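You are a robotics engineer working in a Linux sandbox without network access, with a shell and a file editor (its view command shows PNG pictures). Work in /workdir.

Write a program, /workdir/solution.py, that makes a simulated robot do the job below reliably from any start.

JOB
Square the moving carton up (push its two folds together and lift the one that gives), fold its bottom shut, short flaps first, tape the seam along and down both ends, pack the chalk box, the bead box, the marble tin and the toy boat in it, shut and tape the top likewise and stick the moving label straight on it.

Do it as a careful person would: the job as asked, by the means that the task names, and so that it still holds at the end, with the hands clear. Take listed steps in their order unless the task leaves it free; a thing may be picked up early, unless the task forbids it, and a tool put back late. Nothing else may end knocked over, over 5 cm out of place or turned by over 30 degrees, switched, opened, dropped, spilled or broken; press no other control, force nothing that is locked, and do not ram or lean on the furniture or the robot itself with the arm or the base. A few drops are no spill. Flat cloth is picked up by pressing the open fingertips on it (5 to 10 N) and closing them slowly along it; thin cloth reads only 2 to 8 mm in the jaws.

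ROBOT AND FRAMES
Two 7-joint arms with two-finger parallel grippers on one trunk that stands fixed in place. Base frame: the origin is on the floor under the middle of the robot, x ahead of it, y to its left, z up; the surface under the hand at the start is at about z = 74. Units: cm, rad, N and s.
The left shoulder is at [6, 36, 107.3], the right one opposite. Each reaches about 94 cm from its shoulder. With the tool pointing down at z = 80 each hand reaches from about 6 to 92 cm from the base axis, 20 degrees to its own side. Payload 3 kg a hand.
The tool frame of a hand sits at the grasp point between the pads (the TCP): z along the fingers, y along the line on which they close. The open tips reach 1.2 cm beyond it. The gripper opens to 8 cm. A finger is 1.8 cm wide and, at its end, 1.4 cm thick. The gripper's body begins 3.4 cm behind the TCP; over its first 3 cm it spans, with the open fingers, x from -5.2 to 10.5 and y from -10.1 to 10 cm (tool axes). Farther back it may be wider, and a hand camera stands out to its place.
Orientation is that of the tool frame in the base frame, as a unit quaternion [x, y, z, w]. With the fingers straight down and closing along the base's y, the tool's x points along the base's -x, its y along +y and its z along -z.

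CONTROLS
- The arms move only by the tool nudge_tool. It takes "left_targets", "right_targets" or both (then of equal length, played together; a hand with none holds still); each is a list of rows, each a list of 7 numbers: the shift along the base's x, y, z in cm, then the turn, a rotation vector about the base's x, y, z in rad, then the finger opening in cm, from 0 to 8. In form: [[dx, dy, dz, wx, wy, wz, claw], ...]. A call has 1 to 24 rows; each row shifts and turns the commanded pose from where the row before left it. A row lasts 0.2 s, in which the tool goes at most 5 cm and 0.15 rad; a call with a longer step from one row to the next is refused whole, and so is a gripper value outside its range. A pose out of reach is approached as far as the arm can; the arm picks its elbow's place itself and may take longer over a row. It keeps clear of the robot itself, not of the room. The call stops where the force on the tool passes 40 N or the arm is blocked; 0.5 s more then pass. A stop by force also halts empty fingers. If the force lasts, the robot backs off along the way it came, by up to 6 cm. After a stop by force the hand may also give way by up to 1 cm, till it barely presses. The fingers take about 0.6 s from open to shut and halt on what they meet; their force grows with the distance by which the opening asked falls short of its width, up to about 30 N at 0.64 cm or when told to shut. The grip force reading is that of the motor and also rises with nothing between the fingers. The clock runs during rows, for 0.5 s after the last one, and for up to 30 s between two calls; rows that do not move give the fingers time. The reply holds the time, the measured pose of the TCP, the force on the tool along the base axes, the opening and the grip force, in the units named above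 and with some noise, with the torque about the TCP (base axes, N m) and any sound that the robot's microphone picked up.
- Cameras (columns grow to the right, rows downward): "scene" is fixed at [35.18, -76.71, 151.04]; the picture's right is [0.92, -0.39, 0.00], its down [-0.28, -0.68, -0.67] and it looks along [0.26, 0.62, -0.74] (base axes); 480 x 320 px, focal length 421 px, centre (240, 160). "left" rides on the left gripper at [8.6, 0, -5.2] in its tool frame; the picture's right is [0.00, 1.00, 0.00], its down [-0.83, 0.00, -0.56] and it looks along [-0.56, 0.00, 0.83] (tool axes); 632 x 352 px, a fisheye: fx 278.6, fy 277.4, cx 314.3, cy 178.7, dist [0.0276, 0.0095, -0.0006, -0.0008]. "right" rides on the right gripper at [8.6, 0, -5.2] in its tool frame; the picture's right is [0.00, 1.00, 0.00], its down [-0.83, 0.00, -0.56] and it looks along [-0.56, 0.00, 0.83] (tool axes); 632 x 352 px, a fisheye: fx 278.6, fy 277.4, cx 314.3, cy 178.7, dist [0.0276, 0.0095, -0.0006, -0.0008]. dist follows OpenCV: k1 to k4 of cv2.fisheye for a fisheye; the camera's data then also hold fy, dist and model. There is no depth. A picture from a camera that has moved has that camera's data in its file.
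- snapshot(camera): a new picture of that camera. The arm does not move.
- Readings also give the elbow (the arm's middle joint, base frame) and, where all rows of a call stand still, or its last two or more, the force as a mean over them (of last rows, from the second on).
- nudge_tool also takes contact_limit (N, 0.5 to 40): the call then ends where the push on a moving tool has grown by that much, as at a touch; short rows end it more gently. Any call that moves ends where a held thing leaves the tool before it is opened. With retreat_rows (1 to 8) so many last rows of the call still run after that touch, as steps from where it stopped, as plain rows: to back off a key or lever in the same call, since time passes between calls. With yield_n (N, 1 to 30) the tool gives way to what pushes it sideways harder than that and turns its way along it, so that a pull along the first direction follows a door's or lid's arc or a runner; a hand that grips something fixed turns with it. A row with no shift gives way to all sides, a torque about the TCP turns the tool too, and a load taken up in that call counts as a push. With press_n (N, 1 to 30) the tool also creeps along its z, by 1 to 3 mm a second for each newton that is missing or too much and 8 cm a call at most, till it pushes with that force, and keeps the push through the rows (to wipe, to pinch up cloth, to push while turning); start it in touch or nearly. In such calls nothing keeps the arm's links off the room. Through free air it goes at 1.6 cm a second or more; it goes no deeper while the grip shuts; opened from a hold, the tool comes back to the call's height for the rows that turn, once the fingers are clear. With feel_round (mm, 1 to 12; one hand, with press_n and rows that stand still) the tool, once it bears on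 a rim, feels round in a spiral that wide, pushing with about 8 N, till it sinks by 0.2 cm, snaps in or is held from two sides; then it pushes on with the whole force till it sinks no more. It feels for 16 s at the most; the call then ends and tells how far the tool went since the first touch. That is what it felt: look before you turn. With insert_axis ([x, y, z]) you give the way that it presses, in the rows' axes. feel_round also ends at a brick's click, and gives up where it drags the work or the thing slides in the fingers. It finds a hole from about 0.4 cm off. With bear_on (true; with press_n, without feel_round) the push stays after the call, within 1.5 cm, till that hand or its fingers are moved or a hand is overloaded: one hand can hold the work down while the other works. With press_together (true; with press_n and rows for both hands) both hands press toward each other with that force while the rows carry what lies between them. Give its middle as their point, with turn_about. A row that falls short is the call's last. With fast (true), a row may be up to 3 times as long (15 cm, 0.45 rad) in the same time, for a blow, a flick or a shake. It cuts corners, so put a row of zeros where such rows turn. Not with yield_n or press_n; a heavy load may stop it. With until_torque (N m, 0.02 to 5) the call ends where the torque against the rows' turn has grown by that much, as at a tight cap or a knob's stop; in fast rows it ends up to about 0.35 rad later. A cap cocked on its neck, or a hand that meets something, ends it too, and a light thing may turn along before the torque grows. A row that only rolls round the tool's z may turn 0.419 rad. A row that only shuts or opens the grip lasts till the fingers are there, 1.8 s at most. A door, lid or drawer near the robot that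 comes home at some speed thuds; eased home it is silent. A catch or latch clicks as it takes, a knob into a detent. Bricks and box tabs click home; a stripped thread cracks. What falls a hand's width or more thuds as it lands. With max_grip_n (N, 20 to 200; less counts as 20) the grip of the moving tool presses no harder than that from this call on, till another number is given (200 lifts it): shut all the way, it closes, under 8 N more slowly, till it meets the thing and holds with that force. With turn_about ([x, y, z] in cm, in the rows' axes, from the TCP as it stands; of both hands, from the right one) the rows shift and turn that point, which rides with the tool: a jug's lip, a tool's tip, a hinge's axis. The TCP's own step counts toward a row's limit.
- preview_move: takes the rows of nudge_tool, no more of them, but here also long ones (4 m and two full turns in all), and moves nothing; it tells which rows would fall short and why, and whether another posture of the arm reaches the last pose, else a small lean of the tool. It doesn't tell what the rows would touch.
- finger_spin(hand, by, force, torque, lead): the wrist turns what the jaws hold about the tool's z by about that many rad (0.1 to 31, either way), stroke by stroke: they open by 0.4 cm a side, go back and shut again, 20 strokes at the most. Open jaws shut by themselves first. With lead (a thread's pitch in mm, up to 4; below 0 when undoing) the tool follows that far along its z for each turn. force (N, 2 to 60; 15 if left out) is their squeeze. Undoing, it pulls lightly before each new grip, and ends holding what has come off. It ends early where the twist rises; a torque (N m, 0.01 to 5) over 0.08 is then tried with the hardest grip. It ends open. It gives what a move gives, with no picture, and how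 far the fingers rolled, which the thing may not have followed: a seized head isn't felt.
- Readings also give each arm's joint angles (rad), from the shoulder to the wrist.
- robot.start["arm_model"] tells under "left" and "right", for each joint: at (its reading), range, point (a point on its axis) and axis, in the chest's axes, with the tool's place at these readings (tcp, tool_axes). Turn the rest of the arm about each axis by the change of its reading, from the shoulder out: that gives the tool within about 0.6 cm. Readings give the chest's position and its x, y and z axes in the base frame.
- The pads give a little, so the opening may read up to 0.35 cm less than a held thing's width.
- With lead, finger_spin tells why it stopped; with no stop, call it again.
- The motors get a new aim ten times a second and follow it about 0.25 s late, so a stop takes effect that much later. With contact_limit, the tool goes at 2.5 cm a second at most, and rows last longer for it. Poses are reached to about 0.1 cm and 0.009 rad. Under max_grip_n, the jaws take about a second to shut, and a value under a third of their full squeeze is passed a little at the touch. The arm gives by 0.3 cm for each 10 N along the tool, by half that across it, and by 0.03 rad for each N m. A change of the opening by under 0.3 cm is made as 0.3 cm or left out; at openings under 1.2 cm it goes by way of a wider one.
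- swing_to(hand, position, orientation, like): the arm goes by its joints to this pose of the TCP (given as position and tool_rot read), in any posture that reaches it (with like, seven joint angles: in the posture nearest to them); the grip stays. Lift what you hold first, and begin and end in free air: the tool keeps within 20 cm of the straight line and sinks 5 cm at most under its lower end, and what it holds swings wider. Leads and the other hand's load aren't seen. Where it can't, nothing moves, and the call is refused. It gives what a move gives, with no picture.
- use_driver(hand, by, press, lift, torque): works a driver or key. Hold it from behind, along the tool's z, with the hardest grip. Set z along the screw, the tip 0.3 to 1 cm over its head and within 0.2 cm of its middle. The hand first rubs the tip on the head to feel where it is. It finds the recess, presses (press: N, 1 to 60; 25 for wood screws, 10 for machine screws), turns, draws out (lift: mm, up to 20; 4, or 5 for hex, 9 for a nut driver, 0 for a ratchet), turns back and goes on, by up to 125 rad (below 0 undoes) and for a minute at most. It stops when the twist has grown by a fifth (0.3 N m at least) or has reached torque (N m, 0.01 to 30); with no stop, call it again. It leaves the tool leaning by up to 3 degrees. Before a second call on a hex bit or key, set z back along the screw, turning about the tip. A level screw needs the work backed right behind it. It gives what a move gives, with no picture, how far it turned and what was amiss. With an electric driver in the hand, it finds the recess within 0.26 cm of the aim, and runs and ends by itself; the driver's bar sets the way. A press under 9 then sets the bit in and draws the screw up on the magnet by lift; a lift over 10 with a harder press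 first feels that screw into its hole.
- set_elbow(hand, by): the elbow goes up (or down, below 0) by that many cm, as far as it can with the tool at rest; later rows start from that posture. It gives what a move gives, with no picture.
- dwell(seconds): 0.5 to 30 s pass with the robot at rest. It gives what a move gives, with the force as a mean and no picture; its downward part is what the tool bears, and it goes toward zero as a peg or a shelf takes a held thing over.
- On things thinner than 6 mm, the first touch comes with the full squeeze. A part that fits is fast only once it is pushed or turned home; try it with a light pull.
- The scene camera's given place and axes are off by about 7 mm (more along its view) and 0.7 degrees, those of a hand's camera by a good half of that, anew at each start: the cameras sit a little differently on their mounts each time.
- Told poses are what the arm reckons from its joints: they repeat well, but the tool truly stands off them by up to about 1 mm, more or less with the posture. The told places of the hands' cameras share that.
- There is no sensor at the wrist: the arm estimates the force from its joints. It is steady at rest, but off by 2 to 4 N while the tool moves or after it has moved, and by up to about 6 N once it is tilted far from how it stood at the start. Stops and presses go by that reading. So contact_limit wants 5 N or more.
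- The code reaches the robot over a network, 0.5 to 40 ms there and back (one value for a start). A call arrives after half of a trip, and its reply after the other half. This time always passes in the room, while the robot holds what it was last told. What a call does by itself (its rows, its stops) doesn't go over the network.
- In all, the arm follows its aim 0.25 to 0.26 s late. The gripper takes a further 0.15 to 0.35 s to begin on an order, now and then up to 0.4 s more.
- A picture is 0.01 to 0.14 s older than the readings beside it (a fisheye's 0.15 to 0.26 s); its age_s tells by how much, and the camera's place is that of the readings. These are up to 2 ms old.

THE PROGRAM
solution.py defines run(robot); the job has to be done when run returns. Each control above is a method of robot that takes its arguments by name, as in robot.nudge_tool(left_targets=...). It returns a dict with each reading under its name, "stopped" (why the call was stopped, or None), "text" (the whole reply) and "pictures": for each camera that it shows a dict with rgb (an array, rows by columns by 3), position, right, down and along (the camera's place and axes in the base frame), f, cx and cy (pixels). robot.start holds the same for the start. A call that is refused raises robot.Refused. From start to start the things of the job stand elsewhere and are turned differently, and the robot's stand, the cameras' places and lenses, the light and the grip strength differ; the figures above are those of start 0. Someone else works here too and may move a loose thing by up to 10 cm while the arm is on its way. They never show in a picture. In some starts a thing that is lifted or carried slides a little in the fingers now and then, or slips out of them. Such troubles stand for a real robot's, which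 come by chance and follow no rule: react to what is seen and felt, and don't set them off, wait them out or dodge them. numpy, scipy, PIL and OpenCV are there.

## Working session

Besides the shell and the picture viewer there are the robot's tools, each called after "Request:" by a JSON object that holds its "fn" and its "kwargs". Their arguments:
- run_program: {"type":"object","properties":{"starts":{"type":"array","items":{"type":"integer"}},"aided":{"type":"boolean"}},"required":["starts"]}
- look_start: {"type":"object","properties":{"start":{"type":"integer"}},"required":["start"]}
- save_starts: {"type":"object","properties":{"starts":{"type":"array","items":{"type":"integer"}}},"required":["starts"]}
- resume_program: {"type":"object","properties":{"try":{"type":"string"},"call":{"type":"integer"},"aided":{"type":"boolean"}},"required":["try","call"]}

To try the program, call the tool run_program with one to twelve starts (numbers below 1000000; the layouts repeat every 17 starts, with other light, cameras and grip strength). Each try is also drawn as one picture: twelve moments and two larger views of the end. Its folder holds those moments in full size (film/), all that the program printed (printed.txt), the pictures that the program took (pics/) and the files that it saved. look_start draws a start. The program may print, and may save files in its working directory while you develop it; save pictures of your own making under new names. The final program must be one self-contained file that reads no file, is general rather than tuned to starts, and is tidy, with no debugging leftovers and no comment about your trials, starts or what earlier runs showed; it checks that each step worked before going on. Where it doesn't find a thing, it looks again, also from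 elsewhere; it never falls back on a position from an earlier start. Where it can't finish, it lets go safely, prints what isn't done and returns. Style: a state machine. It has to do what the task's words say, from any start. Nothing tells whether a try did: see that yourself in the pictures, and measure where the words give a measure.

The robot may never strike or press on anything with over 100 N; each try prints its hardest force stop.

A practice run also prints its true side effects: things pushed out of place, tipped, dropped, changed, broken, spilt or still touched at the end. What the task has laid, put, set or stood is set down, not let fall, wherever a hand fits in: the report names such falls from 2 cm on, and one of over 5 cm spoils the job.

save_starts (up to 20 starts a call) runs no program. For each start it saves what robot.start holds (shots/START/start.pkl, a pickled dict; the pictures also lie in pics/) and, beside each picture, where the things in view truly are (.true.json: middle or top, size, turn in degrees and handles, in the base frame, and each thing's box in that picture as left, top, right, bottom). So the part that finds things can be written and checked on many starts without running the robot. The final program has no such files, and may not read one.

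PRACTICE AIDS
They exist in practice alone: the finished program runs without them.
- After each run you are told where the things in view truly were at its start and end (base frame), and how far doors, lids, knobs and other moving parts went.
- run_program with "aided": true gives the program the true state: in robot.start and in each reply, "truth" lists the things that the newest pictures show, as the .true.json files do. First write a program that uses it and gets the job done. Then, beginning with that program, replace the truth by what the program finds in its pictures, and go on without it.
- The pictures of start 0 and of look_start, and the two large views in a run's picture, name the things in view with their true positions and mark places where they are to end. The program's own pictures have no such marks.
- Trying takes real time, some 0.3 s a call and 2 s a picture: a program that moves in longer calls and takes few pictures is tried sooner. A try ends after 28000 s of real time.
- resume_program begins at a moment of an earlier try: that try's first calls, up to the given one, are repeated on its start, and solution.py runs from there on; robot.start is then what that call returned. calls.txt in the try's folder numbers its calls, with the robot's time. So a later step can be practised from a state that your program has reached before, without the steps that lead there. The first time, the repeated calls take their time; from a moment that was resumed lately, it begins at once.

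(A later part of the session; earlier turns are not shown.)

```bash
cd /workdir && sed -n 420,830p solution.py
```

```text
        def parted(poses):
            room = max(0, 40 - np.linalg.norm(poses[LEFT][0] - poses[RIGHT][0])) / 2
            return {hand: raised(poses[hand], room * vec(0, SIDE[hand], 0.2)) for hand in HANDS}

        # Early stops leave the reckoned aim a little off the robot's own, which shows in free air.
        for hand in plans:
            self.aim[hand] = advanced(self.aim[hand], leg(self.aim[hand], self.pose(hand)) / 2)
        goals = {hand: self.openings(hand, poses) for hand, poses in plans.items()}
        if all(found[0] is None for found in goals.values()) and plainly(plans):
            return
        firsts = {hand: poses[:1] for hand, poses in plans.items()}
        if len(plans) > 1 and not self.load:
            self.move({hand: [pose] for hand, pose in parted(self.aim).items()}, strict=False)
            plans = {hand: [pose, *plans[hand]] for hand, pose in parted({h: plans[h][0] for h in HANDS}).items()}
        for hand, poses in plans.items():
            for goal in self.openings(hand, poses):
                if goal is not None:
                    self.route(hand, goal, floor, load)
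                if plainly([hand]) and (goal is None or len(poses) == 1 or self.reaches(hand, poses[1:])):
                    break
            if np.linalg.norm(self.pose(hand)[0] - poses[0][0]) > 1:
                raise Trouble("the %s arm does not get to its place" % hand)
        self.move(firsts)

    def glide(self, hand, poses, last):
        """Swings through poses while the posture changes evenly into the one given for the last of them."""
        first = self.joints(hand)
        for i, pose in enumerate(poses, 1):
            choices = postures(hand, pose, 400)
            apart = np.linalg.norm(choices - first - (last - first) * i / len(poses), axis=1)
            if not len(choices) or not self.swing(hand, pose, choices[np.argmin(apart)]):
                self.move({hand: [pose]}, step=2, angle=0.08)

    def feel(self, hand, direction, force, most, free=None):
        """Goes on in short steps till the hand presses with a force, or something gives. Returns how far it went.

        The list free holds, and gathers, readings of the force without a touch.
        """
        free, gone, push = free or [self.force(hand)], 0.0, 0.0
        while gone < most:
            before, push = push, (np.median(free, 0) - self.force(hand)) @ direction
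            if push > force or 0.75 * force < push < before + 0.3:
                break
            if push < force / 2:
                free.append(self.force(hand))
            self.move({hand: [raised(self.aim[hand], 0.25 * direction)]}, hold=2, strict=False)
            gone += 0.25
        return gone

    def picture(self, camera):
        return self.call("snapshot", camera=camera)["pictures"][camera]


# ---------------------------------------------------------------- pictures

# A tint holds the logs of red over green, of green over blue and of green, all against the white table.
TINT = np.array([[1, 0, 0], [-1, 1, 1], [0, -1, 0]], np.float32)
CARD_TINT, YELLOW_TINT, BROWN_TINT = vec(0.186, 0.28, -0.43), vec(0.1, 0.475, -0.28), vec(0.19, 0.132, -0.9)
GLARE = 248

# The hue of a colour's tint, the hue's spread, and the least and most saturation.
COLOURS = {"card": (57, 13, 0.17, 0.62), "yellow": (79, 11, 0.25, 0.9), "brown": (34, 14, 0.11, 0.45),
           "blue": (-133, 22, 0.25, 3), "purple": (-64, 25, 0.25, 3), "red": (3, 20, 0.45, 3),
           "teal": (-178, 22, 0.25, 3), "green": (151, 18, 0.4, 3)}
HAND_BALLS = [*((0, y, -6.5, 3.9) for y in (-7.5, -3.7, 0, 3.7, 7.5)), (9, 0, -6.8, 3.6),
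              *((0, 0, z, 5.2) for z in (-12, -17, -22, -27))]


class Camera:
    """What is learnt about a hand's camera: its white, and a shift and turn of its mount in its own axes."""

    def __init__(self):
        self.white, self.mount = None, np.zeros(6)


class View:
    """A picture from a hand's camera."""

    def __init__(self, camera, picture, own, other):
        self.camera, self.position = camera, np.array(picture["position"], float)
        self.axes = Rotation.from_matrix(np.column_stack([picture[k] for k in ("right", "down", "along")])).as_matrix()
        self.focal, self.centre = vec(picture["f"], picture["fy"]), vec(picture["cx"], picture["cy"])
        self.lens = np.r_[np.array(picture["dist"], float)[::-1], 1]
        self.rgb = cv2.GaussianBlur(np.asarray(picture["rgb"], np.float32), (0, 0), 0.8)
        self.free = self.unblocked(own, other)
        light = np.log(self.rgb + 4)
        if camera.white is None:
            camera.white = self.balance(light)
        light -= camera.white @ np.linalg.inv(TINT)
        self.tint = np.where(self.rgb > GLARE, light.max(2, keepdims=True), light) @ TINT

    def balance(self, light):
        """The camera's white. The table may be too bright to show it, so it is told from the card."""
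        pixels = self.project(grid(vec(65, 0, TABLE), 32, 60, 1))
        tints = self.sample(light, pixels)[self.sample(self.free * (self.rgb.max(2) < GLARE), pixels) > 0.9] @ TINT
        near, casts = cKDTree(tints[:, :2]).query_ball_point, grid(vec(0.05, 0.08, 0), 0.24, 0.2, 0.01).reshape(-1, 3)
        votes = sum(np.sqrt(near((casts + tint)[:, :2], 0.03, return_length=True))
                    for tint in (0 * X, CARD_TINT, YELLOW_TINT, BROWN_TINT))
        card = tints[near((casts[np.argmax(votes)] + CARD_TINT)[:2], 0.05)]
        if len(card) < 150:
            raise Trouble("the carton is not in view")
        return (np.median(card, 0) - CARD_TINT).astype(np.float32)

    def unblocked(self, own, other):
        """Where the picture shows neither the lens's rim nor a hand; each is a position, axes and an opening."""
        free = np.zeros(self.rgb.shape[:2], np.uint8)
        cv2.circle(free, tuple(map(int, self.centre)), int(self.focal[0] * 1.1), 1, -1)
        free[-22:] = free[:3] = 0
        for side in (-1, 1):
            finger = [(x, side * (own[2] / 2 + y), z) for x in (-1.1, 1.1) for y, z in
                      ((-0.2, 1.35), (1.6, 1.35), (-0.2, -1.2), (3.3, -2), (0.3, -3.4), (4.5, -3.4))]
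            corners = self.project(own[0] + np.array(finger) @ own[1].T).astype(np.int32)
            cv2.fillConvexPoly(free, cv2.convexHull(corners), 0)
        fingers = [(0, side * (other[2] / 2 + radius - 0.5), z, radius) for side in (-1, 1)
                   for z, radius in ((0.4, 1.2), (-1, 1.3), (-2.6, 1.7))]
        for *middle, radius in fingers + HAND_BALLS:
            point = other[0] + other[1] @ middle
            if unit(point - self.position) @ self.axes[:, 2] > 0.1:
                size = self.focal[0] * radius / np.linalg.norm(point - self.position)
                cv2.circle(free, tuple(map(int, self.project(point))), int(size), 0, -1)
        return cv2.erode(free, np.ones((9, 9), np.uint8)).astype(np.float32)

    def eye(self, mount=None):
        mount = self.camera.mount if mount is None else mount
        return self.position + self.axes @ mount[:3], self.axes @ Rotation.from_rotvec(mount[3:]).as_matrix()

    def project(self, points, mount=None):
        position, axes = self.eye(mount)
        d = (points - position) @ axes
        off = np.hypot(d[..., 0], d[..., 1]) + 1e-9
        angle = np.minimum(np.arctan2(off, d[..., 2]), 1.6)
        return self.centre + self.focal * d[..., :2] * (angle * np.polyval(self.lens, angle ** 2) / off)[..., None]

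    def rays(self, pixels):
        d = (pixels - self.centre) / self.focal
        angle = bent = np.linalg.norm(d, axis=-1, keepdims=True) + 1e-9
        for _ in range(5):
            angle = bent / np.polyval(self.lens, angle ** 2)
        return np.concatenate([d * np.sin(angle) / bent, np.cos(angle)], -1) @ self.eye()[1].T

    @staticmethod
    def sample(image, pixels):
        where = pixels.reshape(len(pixels), -1, 2).astype(np.float32)
        return cv2.remap(image, where, None, cv2.INTER_LINEAR).reshape(pixels.shape[:-1] + image.shape[2:])

    def like(self, colour):
        """How much each pixel has a colour, from 0 to 1."""
        warm, sunny, bright = np.moveaxis(self.tint, 2, 0)
        if colour == "card":
            warm = np.where(self.rgb[..., 0] > GLARE, np.maximum(warm, sunny * CARD_TINT[0] / CARD_TINT[1]), warm)
        strength = np.hypot(warm, sunny)
        if colour == "white":
            return np.clip((0.2 - strength) / 0.1, 0, 1) * np.clip((bright + 0.9) / 0.5, 0, 1)
        if colour == "label":
            return np.minimum(1, self.like("white") + self.like("green"))
        hue, spread, least, most = COLOURS[colour]
        off = wrap(np.degrees(np.arctan2(sunny, warm)) - hue) / spread
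        return (np.clip((strength - least) / 0.12 + 0.5, 0, 1) * np.clip((most - strength) / 0.12 + 0.5, 0, 1)
                / (1 + off ** 4)).astype(np.float32)


def grid(middle, half_x, half_y, cell):
    x, y = np.meshgrid(np.arange(-half_x, half_x + 0.01, cell), np.arange(-half_y, half_y + 0.01, cell))
    return middle + np.stack([x, y, 0 * x], -1)


def find_patch(views, colour, size, middle, reach, cell, plain=True):
    """The place, and how well it is filled, of the level rectangle within reach that best covers a colour."""
    points = grid(middle, reach, reach, cell)
    pixels = [view.project(points) for view in views]
    seen = [view.sample(view.free, at) * (np.abs(points[..., 0] - 62) < 38) for view, at in zip(views, pixels)]
    score = sum(s * view.sample(1 - (1 - view.like(colour)) * (1.2 + 0.6 * plain * view.like("white")), at)
                for view, at, s in zip(views, pixels, seen))
    score = score / np.maximum(sum(seen), 1)
    best, centre = (-1, None), ((len(points) - 1) / 2,) * 2
    for yaw in range(-90, 90, 3):
        spin = cv2.getRotationMatrix2D(centre, yaw, 1)
        filled = cv2.blur(cv2.warpAffine(score, spin, score.shape), [int(s / cell) | 1 for s in size])
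        _, most, _, at = cv2.minMaxLoc(filled)
        if most > best[0]:
            best = most, Place(*middle[:2], yaw).moved(*(np.array(at) - centre) * cell)
    return best[1], best[0]


# ---------------------------------------------------------------- fitting shapes to outlines
# A shape is an array of slabs, each a corner and three edges.

def block(x, y, z):
    return np.array([[(x[0], y[0], z[0]), (x[1] - x[0]) * X, (y[1] - y[0]) * Y, (z[1] - z[0]) * UP]])


def disc(x, y, radius, z):
    bar = block(0.978 * radius * vec(-1, 1), 0.262 * radius * vec(-1, 1), z)
    return np.concatenate([posed(bar, (vec(x, y, 0), turn(UP, yaw))) for yaw in range(0, 180, 30)])


def posed(slabs, pose):
    return slabs @ pose[1].T + np.outer(vec(1, 0, 0, 0), pose[0])


def level(slabs, height, x, y, yaw):
    return posed(slabs, Place(x, y, yaw).pose(height))


def covered(view, slabs, pixels):
    """Whether the rays through some pixels meet any of the slabs."""
    own = np.linalg.inv(slabs[:, 1:])
    start = np.einsum("si,sij->sj", view.eye()[0] - slabs[:, 0], own)[:, None]
    along = np.einsum("ni,sij->snj", view.rays(pixels), own) + 1e-12
    first, second = -start / along, (1 - start) / along
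    return (np.minimum(first, second).max(2) < np.maximum(first, second).min(2)).any(0)


def on_slabs(slabs, index, shares):
    return slabs[index, 0] + np.einsum("ni,nij->nj", shares, slabs[index, 1:])


def outline(view, slabs, spacing):
    """Points of a shape's outline in a view: their slab, their place on it, their pixel and the outward direction."""
    eyes = np.einsum("si,sij->sj", view.eye()[0] - slabs[:, 0], np.linalg.inv(slabs[:, 1:]))
    found = []
    for i, eye in enumerate(eyes):
        facing = eye < 0, eye > 1
        for k, m, n in ((0, 1, 2), (1, 2, 0), (2, 0, 1)):
            count = int(np.linalg.norm(slabs[i, k + 1]) / spacing)
            for s, t in ((0, 0), (0, 1), (1, 0), (1, 1)):
                if count and facing[s][m] != facing[t][n]:
                    rows = np.zeros((count, 7))
                    rows[:, [0, 1 + m, 1 + n, 4 + k]] = i, s, t, 1
                    rows[:, 1 + k] = (np.arange(count) + 0.5) / count
                    found.append(rows)
    found = np.concatenate(found)
    index, shares, edge = found[:, 0].astype(int), found[:, 1:4], found[:, 4:]
    pixels = view.project(on_slabs(slabs, index, shares))
    along = view.project(on_slabs(slabs, index, shares + 0.01 * edge)) - pixels
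    inward = view.project(on_slabs(slabs, index, shares + 0.05 * (0.5 - shares) * (1 - edge))) - pixels
    normals = along[:, ::-1] * vec(1, -1) / (np.linalg.norm(along, axis=1, keepdims=True) + 1e-9)
    normals *= -np.sign((normals * inward).sum(1, keepdims=True))
    keep = (view.sample(view.free, pixels) > 0.9) & ~covered(view, slabs, pixels + 2.5 * normals)
    return index[keep], shares[keep], pixels[keep], normals[keep]


def edges(view, like, pixels, normals, reach):
    """How far outward from each pixel a colour ends, and how clearly."""
    offsets = np.arange(-reach - 4, reach + 4.1, 0.5)
    lines = pixels[:, None] + normals[:, None] * offsets[:, None]
    colour, rgb = view.sample(like, lines), view.sample(view.rgb, lines)
    step = (colour[:, :-16] + colour[:, 3:-13] - colour[:, 13:-3] - colour[:, 16:]) / 2
    step *= view.sample(view.free, lines)[:, 8:-8]
    sharp = np.linalg.norm(rgb[:, 6:-10] - rgb[:, 10:-6], axis=2)
    best = np.argmax(step * np.sqrt(sharp) * (1 - 0.4 * np.abs(offsets[8:-8]) / reach), 1)
    return offsets[8:-8][best], np.clip(step[np.arange(len(best)), best], 0, 1)


class Fit:
    """Values of a shape that make its outline meet the ends of a colour in some views."""

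    def __init__(self, shape, colour, views, values, spread, spacing=0.8):
        self.shape, self.views, self.spacing = shape, views, spacing
        self.likes = [view.like(colour) for view in views]
        self.prior, self.spread = np.array(values, float), np.array(spread, float)
        self.values, self.pairs, self.agreement, self.support = self.prior, [], 0.0, 0.0

    @property
    def place(self):
        return Place(*self.values[:3])

    def match(self, reach):
        slabs, self.pairs, agree = self.shape(*self.values), [], [np.zeros(12)]
        for view, like in zip(self.views, self.likes):
            index, shares, pixels, normals = outline(view, slabs, self.spacing)
            if len(index):
                offset, weight = edges(view, like, pixels, normals, reach)
                self.pairs.append((view, index, shares, pixels + offset[:, None] * normals, normals, weight))
                agree.append((np.abs(offset) < 2.1) & (weight > 0.25))
        self.agreement, self.support = np.concatenate(agree).mean(), (np.concatenate(agree) - 0.4).sum()

    def search(self, reach, swing):
        """Takes the first three values, a level place, to the best within a distance and an angle."""
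        slabs, middle = self.shape(*self.values), vec(*self.values[:2], 0)
        shifts, yaws = grid(0 * UP, reach, reach, 0.8).reshape(-1, 1, 3), np.arange(-swing, swing + 1, 5)
        score = np.zeros((len(yaws), len(shifts)))
        for view, like in zip(self.views, self.likes):
            index, shares, _, normals = outline(view, slabs, 2 * self.spacing)
            for row, yaw in zip(score, yaws if len(index) else ()):
                pixels = view.project((on_slabs(slabs, index, shares) - middle) @ turn(UP, yaw).T + middle + shifts)
                step = view.sample(like, pixels - 7 * normals) - view.sample(like, pixels + 7 * normals)
                row += (step * view.sample(view.free, pixels)).sum(1)
        i, j = np.unravel_index(np.argmax(score), score.shape)
        self.prior = self.values = np.r_[self.values[:3] + vec(*shifts[j, 0, :2], yaws[i]), self.values[3:]]
        return self

    def sweep(self, which, choices):
        """Takes one of the values to the best of some choices."""
        def evidence(choice):
            slabs, total = self.shape(*np.where(np.arange(len(self.values)) == which, choice, self.values)), 0
            for view, like in zip(self.views, self.likes):
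                _, _, pixels, normals = outline(view, slabs, 2 * self.spacing)
                if len(pixels):
                    total += sum((view.sample(like, pixels - k * normals) - view.sample(like, pixels + k * normals)
                                  - 0.4).sum() for k in (4, 9))
            return total

        self.prior = self.values = self.values.copy()
        self.values[which] = max(choices, key=evidence)

    def misses(self, values, mounts, scale):
        slabs, out = self.shape(*values), [(values - self.prior) / self.spread * 3]
        for view, index, shares, pixels, normals, weight in self.pairs:
            miss = ((view.project(on_slabs(slabs, index, shares), mounts.get(view.camera)) - pixels) * normals).sum(1)
            out.append(weight * np.sign(miss) * scale * np.sqrt(np.log1p((miss / scale) ** 2)))
        return np.concatenate(out)


def settle(fits, reaches=(14, 8, 4, 4), cameras=()):
    """Refines some fits together, and with them the mounts of some cameras."""
    play = vec(0.27, 0.27, 0.27, 0.005, 0.005, 0.005)
    cuts = np.cumsum([len(fit.values) for fit in fits] + [6] * len(cameras))[:-1]
    for reach in reaches:
        def misses(values):
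            parts = np.split(values, cuts)
            mounts = {camera: part * play for camera, part in zip(cameras, parts[len(fits):])}
            return np.concatenate([fit.misses(part, mounts, reach / 4) for fit, part in zip(fits, parts)]
                                  + [3 * part for part in parts[len(fits):]])

        for fit in fits:
            fit.match(reach)
        start = np.concatenate([fit.values for fit in fits] + [camera.mount / play for camera in cameras])
        parts = np.split(least_squares(misses, start, max_nfev=6, x_scale="jac").x, cuts)
        for fit, part in zip(fits, parts):
            fit.values = part
        for camera, part in zip(cameras, parts[len(fits):]):
            camera.mount = part * play
    for fit in fits:
        fit.match(4)
    return fits[0]


# ---------------------------------------------------------------- the shapes of the things

def carton(origin, u, v, shear, first=(0, 0, 0, 0), second=(0, 0, 0, 0)):
    """Walls and flaps round the carton's middle; u is along a long wall. The flaps' angles are inward from straight."""
    w = np.cross(u, v)
    long, short = 22 * u, 15 * (cos(shear) * u + sin(shear) * v)
    corner, slabs = origin - (long + short) / 2, []
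    for i, side in enumerate((long, short, -long, -short)):
        out = unit(np.cross(side, w))
        slabs.append([corner - WALL / 2 * w, side, CARD * out, WALL * w])
        for end, angle in ((w, first[i]), (-w, second[i])):
            thick = CARD * (out * cos(angle) + end * sin(angle))
            slabs.append([corner + (WALL * end + 0.5 * unit(side) + CARD * out - thick) / 2, side - 0.5 * unit(side),
                          thick, FLAP * (end * cos(angle) - out * sin(angle))])
        corner = corner + side
    return np.array(slabs)


def lying_carton(x, y, yaw, shear=2):
    """Placed by its left fold."""
    fold = Place(x, y, yaw)
    return carton(fold(11 + 7.5 * cos(shear), 0, CARD + 7.5 * sin(shear)), fold.a, UP, shear)


def flat_carton(x, y, yaw):
    return lying_carton(*Place(x, y, yaw)(-18.5)[:2], yaw)


def standing_carton(bottom_up, x, y, yaw, shear, *flaps):
    """The upper flaps are in the order of their sides: b, -a, -b, a."""
    box = Place(x, y, yaw)
    middle = box(0, 0, RIM[bottom_up] - WALL / 2)
    return carton(middle, -box.a, -box.b, shear, flaps, [0 if bottom_up else 90] * 4)


board = partial(level, block((-17.5, 17.5), (-15, 15), (0, BOARD)), 0)

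# The label has its green band toward x. The fingertips hold it at NIP, which is its origin while it is held.
LABEL, FEEDER, NIP = block((-5.7, 5.7), (-3.8, 3.8), (-0.02, 0)), 8.6, -3.9
BAND = block((2.85 - NIP, 5.7 - NIP), (-3.8, 3.8), (-0.02, 0))
LABEL_GRIP = -1.2 * X, tool(X, -Y)

# The gun's frame has its origin where the handle is held, x toward the roller and z along the roll's axis.
HUB = disc(8.4, 2.67, 3.7, (2.3, 2.6))
GUN = np.concatenate([block((-10.3, 2.6), (-1, 1), (-1.8, 1.2)), HUB])
GUN_HEIGHT, ROLLER = 2.9, vec(19.05, -3.3, 0)
GUN_GRIP = np.zeros(3), turn(Y, -27) @ np.diag([1.0, -1, -1])
GUN_POINTS = np.array([ROLLER, (8.4, 8.2, 0), (-10.3, 0, 0)]) @ GUN_GRIP[1]


# A toy is held with the TCP at a height over its foot; its slot is where the TCP goes in the carton: a, b, z, and the
# hand's roll and lean, which keep its body and camera off the rim.
Toy = namedtuple("Toy", "name colour size slabs grip slot")
HULL = np.concatenate([block((-4.2, 3.2), (-2, 2), (0, 1.7)), [[(0.4, 0, 0), (2.8, -2, 0), (2.8, 2, 0), 1.7 * UP]]])
TOYS = (Toy("chalk box", "blue", (9.2, 5.4), block((-4.6, 4.6), (-2.7, 2.7), (0, 2.6)), 2.4, (0, -0.8, 2.95, 0, 22)),
        Toy("bead box", "purple", (7.8, 5), block((-3.9, 3.9), (-2.5, 2.5), (0, 3.4)), 3.3, (6.2, 0.8, 4.9, 23, 11)),
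        Toy("marble tin", "red", (5.4, 5.4), disc(0, 0, 2.7, (0, 3.5)), 3.4, (-6.1, 0.8, 5.2, -21, 11)),
        Toy("toy boat", "teal", (8.6, 4), HULL, 1.8, (0, -0.3, 4.85, 0, 16)))


# ---------------------------------------------------------------- finding things

class Eyes:
    def __init__(self, arms):
        self.arms = arms
        self.cameras = {hand: Camera() for hand in HANDS}
        self.first, self.newest, self.boards, self.lying_pitch = [], [], {}, 0

    def look(self, hands=HANDS):
        at = {hand: (*self.arms.pose(hand), self.arms.opening(hand)) for hand in HANDS}
        self.newest = [View(self.cameras[hand], self.arms.picture(hand), at[hand], at[OTHER[hand]]) for hand in hands]
        return self.newest
```

```bash
cd /workdir && sed -n 830,1240p solution.py
```

```text
        return self.newest

    def seek(self, hands, find):
        """Finds something in new pictures. Where it does not show, the hands look again from other places."""
        home = {hand: self.arms.aim[hand] for hand in hands}
        for shift in ((-4, 3, 4), (4, -3, 9), (-6, -5, 14), None):
            try:
                return find(self.look(hands))
            except Trouble:
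                if shift is None:
                    raise
                self.arms.move({hand: [raised(home[hand], shift)] for hand in hands}, strict=False)

    def layout(self, views):
        """Fits of the flat carton and of the boards on either side of it."""
        fits = []
        for shape, colour, size, side in ((flat_carton, "card", (37, 25), 0), (board, "yellow", (35, 30), 1),
                                          (board, "brown", (35, 30), -1)):
            area = (fits[0].place(0, 0, 1) + vec(3, 37 * side, 0), 36) if side else (vec(65, 0, TABLE + 1), 72)
            place, filled = find_patch(views, colour, size, *area, 0.6)
            if filled < 0.15:
                raise Trouble("nothing %s is in view" % colour)
            ways = [Fit(shape, colour, views, place.moved(yaw=yaw).values, (9, 9, 30), 1) for yaw in (0, 90)]
            fits.append(max(ways, key=lambda fit: settle([fit], (10, 6)).agreement))
        return fits

    @staticmethod
    def by_slots(flat, views):
        """The flat carton's place, headed away from the fold that is nearer to its upper slots."""
        def darkness(place):
            points = np.array([[place(a - 3.5, side * b, 1) for a in np.arange(-2, 2.1, 0.2)]
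                               for side in (-1, 1) for b in np.arange(6, 12, 0.5)])
            light = np.concatenate([view.sample(view.tint[..., 2], at)[view.sample(view.free, at).min(1) > 0.9]
                                    for view, at in ((view, view.project(points)) for view in views)])
            return np.mean(np.median(light, 1) - light.min(1)) if len(light) else 0.15

        return max((flat, flat.moved(yaw=180)), key=darkness).facing(-90, 360)

    def survey(self):
        self.first = self.look()
        return self.layout(self.first)[0].place

    def calibrate(self):
        """Looks a second time with the hands turned, which shows how the cameras sit on their mounts."""
        views = self.first + self.look()
        fits = self.layout(views)
        settle(fits, (6, 4, 4), list(self.cameras.values()))
        flat, yellow, brown = (fit.place for fit in fits)
        if min(fit.agreement for fit in fits) < 0.5 or fits[0].agreement < 0.7:
            raise Trouble("the views of the table disagree")
        if abs(yellow.x - brown.x) > 14 or min(yellow.y - flat.y, flat.y - brown.y) < 24:
            raise Trouble("the boards are not seen beside the carton")
        self.boards = {"yellow": yellow, "brown": brown}
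        return self.by_slots(flat, views)

    def front(self):
        return self.boards["brown"].x - 17.5

    def lane(self):
        """The free stretch of y between the near halves of the boards."""
        rim = [(17.5 * a, 15 * b) for s in np.linspace(-1, 1, 40) for t in (-1, 1) for a, b in ((s, t), (t, s))]
        brown, yellow = (np.array([self.boards[name](*p) for p in rim]) for name in ("brown", "yellow"))
        return brown[brown[:, 0] < self.front() + 18, 1].max(), yellow[yellow[:, 0] < self.front() + 18, 1].min()

    @staticmethod
    def locate(what, shape, colour, views, guesses, spread, enough=0.6, choices=()):
        """Fits a shape where it is expected or, failing that, round there. Its last values may have choices."""
        fits = []
        for reach, swing in ((0, 0), (3, 10), (12, 40)):
            for values in guesses:
                fit = Fit(shape, colour, views, values, spread)
                fits.append(settle([fit.search(reach, swing) if reach else fit]))
                for which, some in enumerate(choices, len(values) - len(choices)):
                    fit.sweep(which, some)
                if choices:
                    settle([fit])
            best = max(fits, key=lambda fit: fit.agreement)
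            if best.agreement > enough + 0.1:
                break
        if best.agreement < enough:
            raise Trouble("the %s is not where it should be" % what)
        return best

    def confirm(self, what, hands, shape, colour, values, spread=()):
        """A last look before the touch, in case someone has moved the thing."""
        fit = settle([Fit(shape, colour, self.look(hands), values, (1, 1, 3, *spread), 0.4)])
        if fit.agreement < 0.25 or np.hypot(*(fit.values - values)[:2]) > 1.3:
            raise Trouble("the %s is no longer where it was" % what)

    @staticmethod
    def either_way(what, shape, colour, views, patch, offset, enough):
        """Fits a small level shape whose origin lies an offset ahead of a patch, which may be headed either way."""
        fits = [Fit(shape, colour, views, way.moved(a=offset).values, (3, 3, 15), 0.4)
                for way in (patch, patch.moved(yaw=180))]
        best = max((settle([fit.search(1.6, 15)]) for fit in fits), key=lambda fit: fit.support)
        if best.agreement < enough:
            raise Trouble("the %s is not in view" % what)
        return best

    def lying(self, hands, fold):
        """The place of the lying carton's left fold, and how far it is open."""
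        def find(views):
            fit = self.locate("carton", lying_carton, "card", views, [(*fold.values, shear) for shear in (2, 20, 46)],
                              (5, 5, 15, 5))
            if len(hands) > 1:
                self.boards["yellow"] = self.locate("toys' board", board, "yellow", views,
                                                    [self.boards["yellow"].values], (3, 3, 5), 0.4).place
            return fit.place, fit.values[3]

        return self.seek(hands, find)

    def box(self, hands, bottom_up, guesses, choices=()):
        """The place of the standing carton, the angle between its walls and the angles of its upper flaps."""
        fit = self.seek(hands, lambda views: self.locate("carton", partial(standing_carton, bottom_up), "card", views,
                                                         guesses, (3, 3, 10, 10, *[15] * 4), 0.55, choices))
        return fit.place, fit.values[3], fit.values[4:]

    def untaped(self, box, top):
        """The parts of the shut carton where the colour over the seam does not stand out from the card beside it."""
        def taped(point):
            def stands_out(view):
                pixels = view.project(point + np.outer((-4, 4, -0.9, 0.9), box.b))
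                tints = view.sample(view.tint, pixels) * vec(2, 1, 0.5)
                return view.sample(view.free, pixels).min() * np.linalg.norm(tints[2:] - tints[:2], axis=1).min() > 0.07

            return any(stands_out(view) for view, side in zip(self.newest, SIDE.values())
                       if side * box.local(point)[0] > -11)

        parts = {"seam": [box(a, 0, top) for a in steps(-10, 10, 1)]}
        parts.update({hand + " end": [box(side * (11 + CARD), 0, top - z) for z in steps(1.4, 3.6, 0.2)]
                      for hand, side in SIDE.items()})
        return [name for name, points in parts.items() if np.mean([taped(point) for point in points]) < 0.7]

    def floor(self, place):
        """The height of what a thing at a place lies on."""
        return BOARD * any((np.abs(board.local(place())[:2]) < (18, 15.5)).all() for board in self.boards.values())

    def gun_height(self, place):
        return self.floor(place.moved(a=6)) + GUN_HEIGHT

    def gun(self, around, reach):
        def find(views):
            handle, _ = find_patch(views, "red", (13, 2.6), around(0, 0, BOARD + GUN_HEIGHT + 1), reach, 0.4)
            on_board = partial(level, GUN, BOARD + GUN_HEIGHT)
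            gun = self.either_way("tape gun", on_board, "red", views, handle, 3.9, 0.6).place
            return self.locate("tape gun", partial(level, GUN, self.gun_height(gun)), "red", views, [gun.values],
                               (3, 3, 15), 0.4).place

        return self.seek([RIGHT], find)

    def gun_in_hand(self, lying=False):
        """The gun's pose in the right hand's axes: it can slide along the pads and turn between them.

        The turn that shows while it is still lying on its board is the camera's own error.
        """
        def held(along, up, pitch):
            return compose(inverse(GUN_GRIP), (vec(along, 0, up), turn(Y, pitch)))

        hand, views = self.arms.pose(RIGHT), self.look([RIGHT])
        fits = [Fit(lambda *slip: posed(HUB, compose(hand, held(*slip))), "red", views, (0, 0, pitch),
                    (2, 0.25, 10), 0.25) for pitch in (0, -14, 14)]
        fit = max(fits, key=lambda fit: settle([fit], (40, 20, 8, 4)).agreement - abs(fit.prior[2]) / 200)
        if fit.agreement < 0.25:
            raise Trouble("the tape gun is not seen in the hand")
        along, up, pitch = fit.values
        if lying:
            self.lying_pitch = pitch
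        return held(along, up, pitch - self.lying_pitch if abs(pitch - self.lying_pitch) > 1.8 else 0)

    def toy(self, toy, around, reach):
        def find(views):
            patch, _ = find_patch(views, toy.colour, toy.size, around(0, 0, BOARD + toy.grip), reach, 0.3, False)
            return self.either_way(toy.name, partial(level, toy.slabs, self.floor(patch)), toy.colour, views, patch, 0,
                                   0.5).place

        return self.seek([LEFT], find)

    def confirm_toy(self, toy, place):
        """From near by, the toy's walls mirror the board, so the area of its colour tells more than its outline."""
        view, = self.look([LEFT])
        pixels = grid(vec(*view.centre, 0), 200, 170, 4)[..., :2].reshape(-1, 2)
        inside = covered(view, level(toy.slabs, self.floor(place), *place.values), pixels)
        free = view.sample(view.free, pixels)
        if (view.sample(view.like(toy.colour), pixels) * free) @ (2 * inside - 1) < 0.35 * free @ inside:
            raise Trouble("the %s is no longer where it was" % toy.name)

    def packed(self, toy, box):
        """Whether the toy shows inside the carton."""
        place, filled = find_patch(self.look([LEFT]), toy.colour, (3, 2.5), box(0, 0, 4), 14, 0.4, False)
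        return filled > 0.4 and (np.abs(box.local(place())[:2]) < (11, 7.5)).all()

    def label(self, hand, around, height):
        """The place of the label that lies flat at a height."""
        def find(views):
            band, _ = find_patch(views, "green", (2.8, 7.6), around(0, 0, height), 20, 0.3, False)
            return self.either_way("label", partial(level, LABEL, height), "label", views, band, -4.3, 0.55).place

        return self.seek([hand], find)

    def label_in_hand(self):
        """The label's pose in the right hand's axes."""
        def held(along, aside, twist):
            return compose(inverse(LABEL_GRIP), (vec(along, aside, 0), turn(UP, twist)))

        hand = self.arms.pose(RIGHT)
        fit = Fit(lambda *slip: posed(posed(BAND, (0 * X, turn(Y, slip[3]))), compose(hand, held(*slip[:3]))), "green",
                  self.look([LEFT]), (0, 0, 0, 9), (1, 2, 15, 4), 0.25)
        if settle([fit], (40, 20, 8, 4)).agreement < 0.5:
            raise Trouble("the label is not seen in the hand")
        return held(*fit.values[:3])


# ---------------------------------------------------------------- the job

def touching(point, axes, edge, opening=0.0):
    """The pose that brings a point of the hand, given in the tool's axes, to a place."""
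    return point - axes @ edge, axes, opening


def folding(crease, outward, angle, reach, lean=0.0):
    """Shut fingers against the outside of a flap that is folded inward by an angle from upright.

    Their inner edge is at a reach from the crease. It must not slide toward the flap's end, which drags the carton.
    """
    along, face = UP * cos(angle) - outward * sin(angle), outward * cos(angle) + UP * sin(angle)
    if angle + lean < 0:
        reach, edge = 7.4, vec(-0.9, 0, reach - 6.2)
    elif angle + lean < 90:
        edge = vec(-0.9, 0, 1.2)
    else:
        reach, edge = reach - 1.8, vec(0.9, 0, 1.2)
    return touching(crease + reach * along + CARD * face, leaning(outward, lean), edge)


def spreading(crease, outward, angle, reach, lean):
    """Shut fingers against the inside of a flap that is bent outward by an angle from upright."""
    return touching(crease + reach * (UP * cos(angle) + outward * sin(angle)), leaning(outward, lean),
                    vec(0.9 if angle - lean < 90 else -0.9, 0, 1.2))


def clamping(stage, squeeze, lift=0.0):
    """Both hands' open fingertips against the carton's end walls.

    A stage holds the carton's x, y and heading, the fingers' height and how far the carton is rolled about its length.
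    """
    x, y, yaw, height, roll = stage
    rolled, pitch = turn(UP, yaw) @ turn(X, roll), np.interp(roll, [30, 150], [44, -45])
    corner = 0.9 * np.sign(pitch)
    return {hand: touching(vec(x, y, TABLE + height + lift) + rolled @ vec(side * (11 + CARD - squeeze), 0, corner),
                           rolled @ tool(vec(-side * cos(pitch), 0, -sin(pitch)), -UP), vec(-corner, 0, 1.2), 8)
            for hand, side in SIDE.items()}


def together(stages):
    return {hand: [stage[hand] for stage in stages] for hand in HANDS}


SQUARING, BOTTOM, PACKING = "squaring the carton up", "shutting and taping the bottom", "packing the "
TOP, LABELLING = "shutting and taping the top", "sticking the label on"

# After trouble in a state: the hands that draw back, and the state to go on with. Any other state is tried again.
RECOVERY = {state: way for states, way in (
    (("place_flat", "open_up"), (HANDS, "check_flat")),
    (("check_flat",), (HANDS, "survey")),
    (("stand_up", "square"), (HANDS, "find_carton")),
    (("fold_short", "put_back", "set_down", "fold_long", "hold_shut", "check_seam", "spread"), (HANDS, "check_open")),
    (("take_gun", "aim_gun", "tape", "return_gun"), ([RIGHT], "take_gun")),
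    (("turn_over",), (HANDS, "check_seam")),
    (("take_toy", "pack_toy"), ([LEFT], "check_toy")),
    (("stick_label",), (HANDS, "take_label"))) for state in states}
MOST_VISITS = 10                                        # a visit that ends in trouble counts twice
FLAPS = ((7.5, 90), (11, 180), (7.5, 270), (11, 0))     # how far from the middle each flap's crease is, and which way
SHUT, FOLDED = (90,) * 4, (42, 57)                      # long and short flaps spring back this far
CLAMPED = {True: 12.5, False: 7.4}                      # the fingers' height on a carton that is bottom up or not

# The way of the gun's roller: along the seam, the height over it, and the handle's tilt. The first wall is met at a
# steep tilt, which keeps the hand's body over the label feeder.
TAB = 4.35
BEFORE_WALL = [(-17, 7, -45), (-17, -TAB, -45), (-13.5, -TAB, -45)]
UP_WALL = [(-2.5, -50), (0, -56), (2, -60)]
OVER_EDGE = [(-12 + 2.2 * share, 2, -60 + 65 * share) for share in np.linspace(0.2, 1, 5)]
ALONG_SEAM = [(-6, 7), (-1, 10), (5, 15), (11, 22)]
ROUND_EDGE = [(12, 1.2, 30), (13, 1, 45), (13.4, -1.3, 77)]


class Job:
    """Each state is a method that does one step, checks it and returns the name of the next state."""

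    def __init__(self, robot):
        self.arms = Arms(robot)
        self.eyes = Eyes(self.arms)
        self.visits, self.toys, self.bottom_up, self.taped = Counter(), list(TOYS), True, False
        self.fold = self.box = self.work = None         # the lying carton, the standing one, and where that belongs
        self.shear, self.flaps = 0, np.zeros(4)         # the angle between its walls, and those of its upper flaps
        self.stage, self.squeeze = None, 0              # how it is clamped between the hands
        self.holding_down = None                        # where the left hand holds its flaps shut
        self.gun = self.toy_place = None                # where the tape gun and the last toy were taken from
        self.held = None                                # the gun's or the label's pose in the right hand
        self.todo = [SQUARING, BOTTOM, *(PACKING + toy.name for toy in TOYS), TOP, LABELLING]

    def step(self, state):
        self.visits[state] += 1
        if self.visits[state] > MOST_VISITS:
            return "give_up"
        try:
            return getattr(self, state)()
        except (Trouble, ValueError, self.arms.robot.Refused) as trouble:
            print("In %s: %s" % (state, trouble))
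        self.visits[state] += 1
        hands, again = RECOVERY.get(state, (HANDS, state))
        self.draw_back(hands)
        return again

    def done(self, part):
        if part in self.todo:
            self.todo.remove(part)
            self.visits.clear()

    def draw_back(self, hands):
        """Lifts hands clear of the carton. They keep what they carry, and let go of anything else."""
        arms = self.arms
        with suppress(Trouble):
            for hand in hands:
                if hand != arms.load and arms.claw[hand] == 0 and arms.opening(hand) > 0.15:
                    arms.grip({hand: min(8, arms.opening(hand) + 3)}, strict=False)
            back = {hand: withdrawn(arms.aim[hand], 0 if hand == arms.load else 5) for hand in hands}
            arms.move({hand: [pose, raised(pose, max(0, TABLE + RIM[True] + 13 - pose[0][2]) * UP)]
                       for hand, pose in back.items()}, step=2, strict=False)

    @property
    def rim(self):
        """Height of the creases that are uppermost."""
        return RIM[self.bottom_up]

    def over_box(self, hand):
        end = SIDE[hand] * self.box.a
        return self.box(0, 0, RIM[True] + 16) + 12 * end, leaning(end, 8), 8

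    def see_box(self, hands, choices=(), shears=(), leeway=1.5):
        """Measures the standing carton from above. Returns whether it is where it was."""
        self.arms.enter({hand: [self.over_box(hand)] for hand in hands})
        before, guesses = self.box, [(*self.box.values, shear, *self.flaps) for shear in (self.shear, *shears)]
        self.box, self.shear, self.flaps = self.eyes.box(hands, self.bottom_up, guesses, choices)
        return self.box.near(before, leeway, 4 * leeway)

    def confirm_box(self, hands):
        self.eyes.confirm("carton", hands, partial(standing_carton, self.bottom_up), "card",
                          (*self.box.values, self.shear, *self.flaps), (2, 5, 5, 5, 5))

    @staticmethod
    def over_flat(place, height, spread=11):
        """Both hands on a line through the flat carton's middle, the fingertips at a height."""
        return {hand: (place(-SIDE[hand] * spread, 0, height + 1.2), leaning(-place.a), 2) for hand in HANDS}

    def survey(self):
        arms, farther = self.arms, self.visits["survey"] // 2 * vec(-3, 0, 3)
        arms.enter({hand: [(vec(48, 22 * SIDE[hand], 116) + farther, leaning(-X, -12))] for hand in HANDS})
        flat = self.eyes.survey()
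        turned = self.over_flat(Place(flat.x - 3, flat.y, -90), 30, 17)
        arms.enter({hand: [raised(turned[hand], farther)] for hand in HANDS})
        self.fold = self.eyes.calibrate().moved(a=-18.5)
        return "place_flat"

    def place_flat(self):
        """Slides the flat carton to where a finger fits beside each fold; it may have to push the toys' board aside."""
        arms, flat, (low, high) = self.arms, self.fold.moved(a=18.5), self.eyes.lane()
        goal = Place(self.eyes.front() + 5, low + 18.5 + np.clip((high - low - 37) / 2, FINGER_ROOM, 5), -90)
        swing, way = np.clip(wrap(goal.yaw - flat.yaw), -90, 90), [flat]
        if abs(swing) > 8:
            turning = Place(goal.x, max(goal.y, low + 23), flat.yaw)
            way += [turning.moved(yaw=angle) for angle in steps(0, swing, 8)]
        if high - goal.y - 18.5 < FINGER_ROOM + 0.5:
            way += [goal, goal.moved(a=-FINGER_ROOM - 0.8)]
        line = [place.moved(yaw=swing - np.clip(swing, -40, 40)) for place in way + [goal]]
        way = together([self.over_flat(place, 0.65) for place in line])
        arms.enter({hand: [raised(way[hand][0], 14 * UP), *way[hand]] for hand in HANDS})
        arms.move(together([self.over_flat(line[0], 2)]))
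        arms.move(together([self.over_flat(line[0], 0.65)]), step=0.3)
        arms.move({hand: way[hand][1:] for hand in HANDS}, step=2, angle=0.1, hold=1)
        arms.move(together([self.over_flat(line[-1], 10)]))
        self.fold = goal.moved(a=-18.5)
        return "check_flat"

    def check_flat(self):
        arms, eyes = self.arms, self.eyes
        arms.enter({hand: [pose] for hand, pose in self.over_flat(self.fold.moved(a=18.5), 24, 19).items()})
        self.fold, self.shear = eyes.lying(HANDS, self.fold)
        fold, (low, high), front = self.fold, eyes.lane(), eyes.front()
        x = max(front + 7.5, 58)
        y = max(low + 17.5, min(-4, high - np.interp(x, [58, 64], [25, 18])))
        self.work = Place(x, y, bearing(vec(x, y, 0) - SHOULDER) + 95 - (x - 55) * 0.15)
        if self.shear > 31:
            return "stand_up"
        if min(high - fold.y, fold.y - 37 - low) > 2 and abs(fold.yaw + 90) < 6 and abs(fold(18.5)[0] - front - 5) < 3:
            return "open_up"
        return "place_flat"

    def open_up(self):
        """Pushes the two folds together, so that the right one rises, and takes it on till the walls are past square.

        The left hand has to lean away from the rising wall; the carton slides right so that it stays off the toys.
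        """
        arms, start = self.arms, self.fold
        aside, ahead = max(0, 13.5 - (self.eyes.lane()[1] - start.y)), max(0, 54 - start.x)
        body = np.array([[-4.3, 0, -5.2], [-4.3, 0, -8.7]])

        def poses(angle, squeeze, lower=0.0, share=0.0):
            at = start.moved(aside * share * np.interp(angle, [30, 55], [0, 1]), ahead * share - 1.3)
            lean = np.clip(angle - 46, 0, 28)
            axes, height = leaning(-at.a, lean), np.interp(angle, [10, 25], [0.25, 0.55]) + 2.3 * sin(lean)
            corners = at.local(at(0, 0, height - CARD) + body @ axes.T)
```

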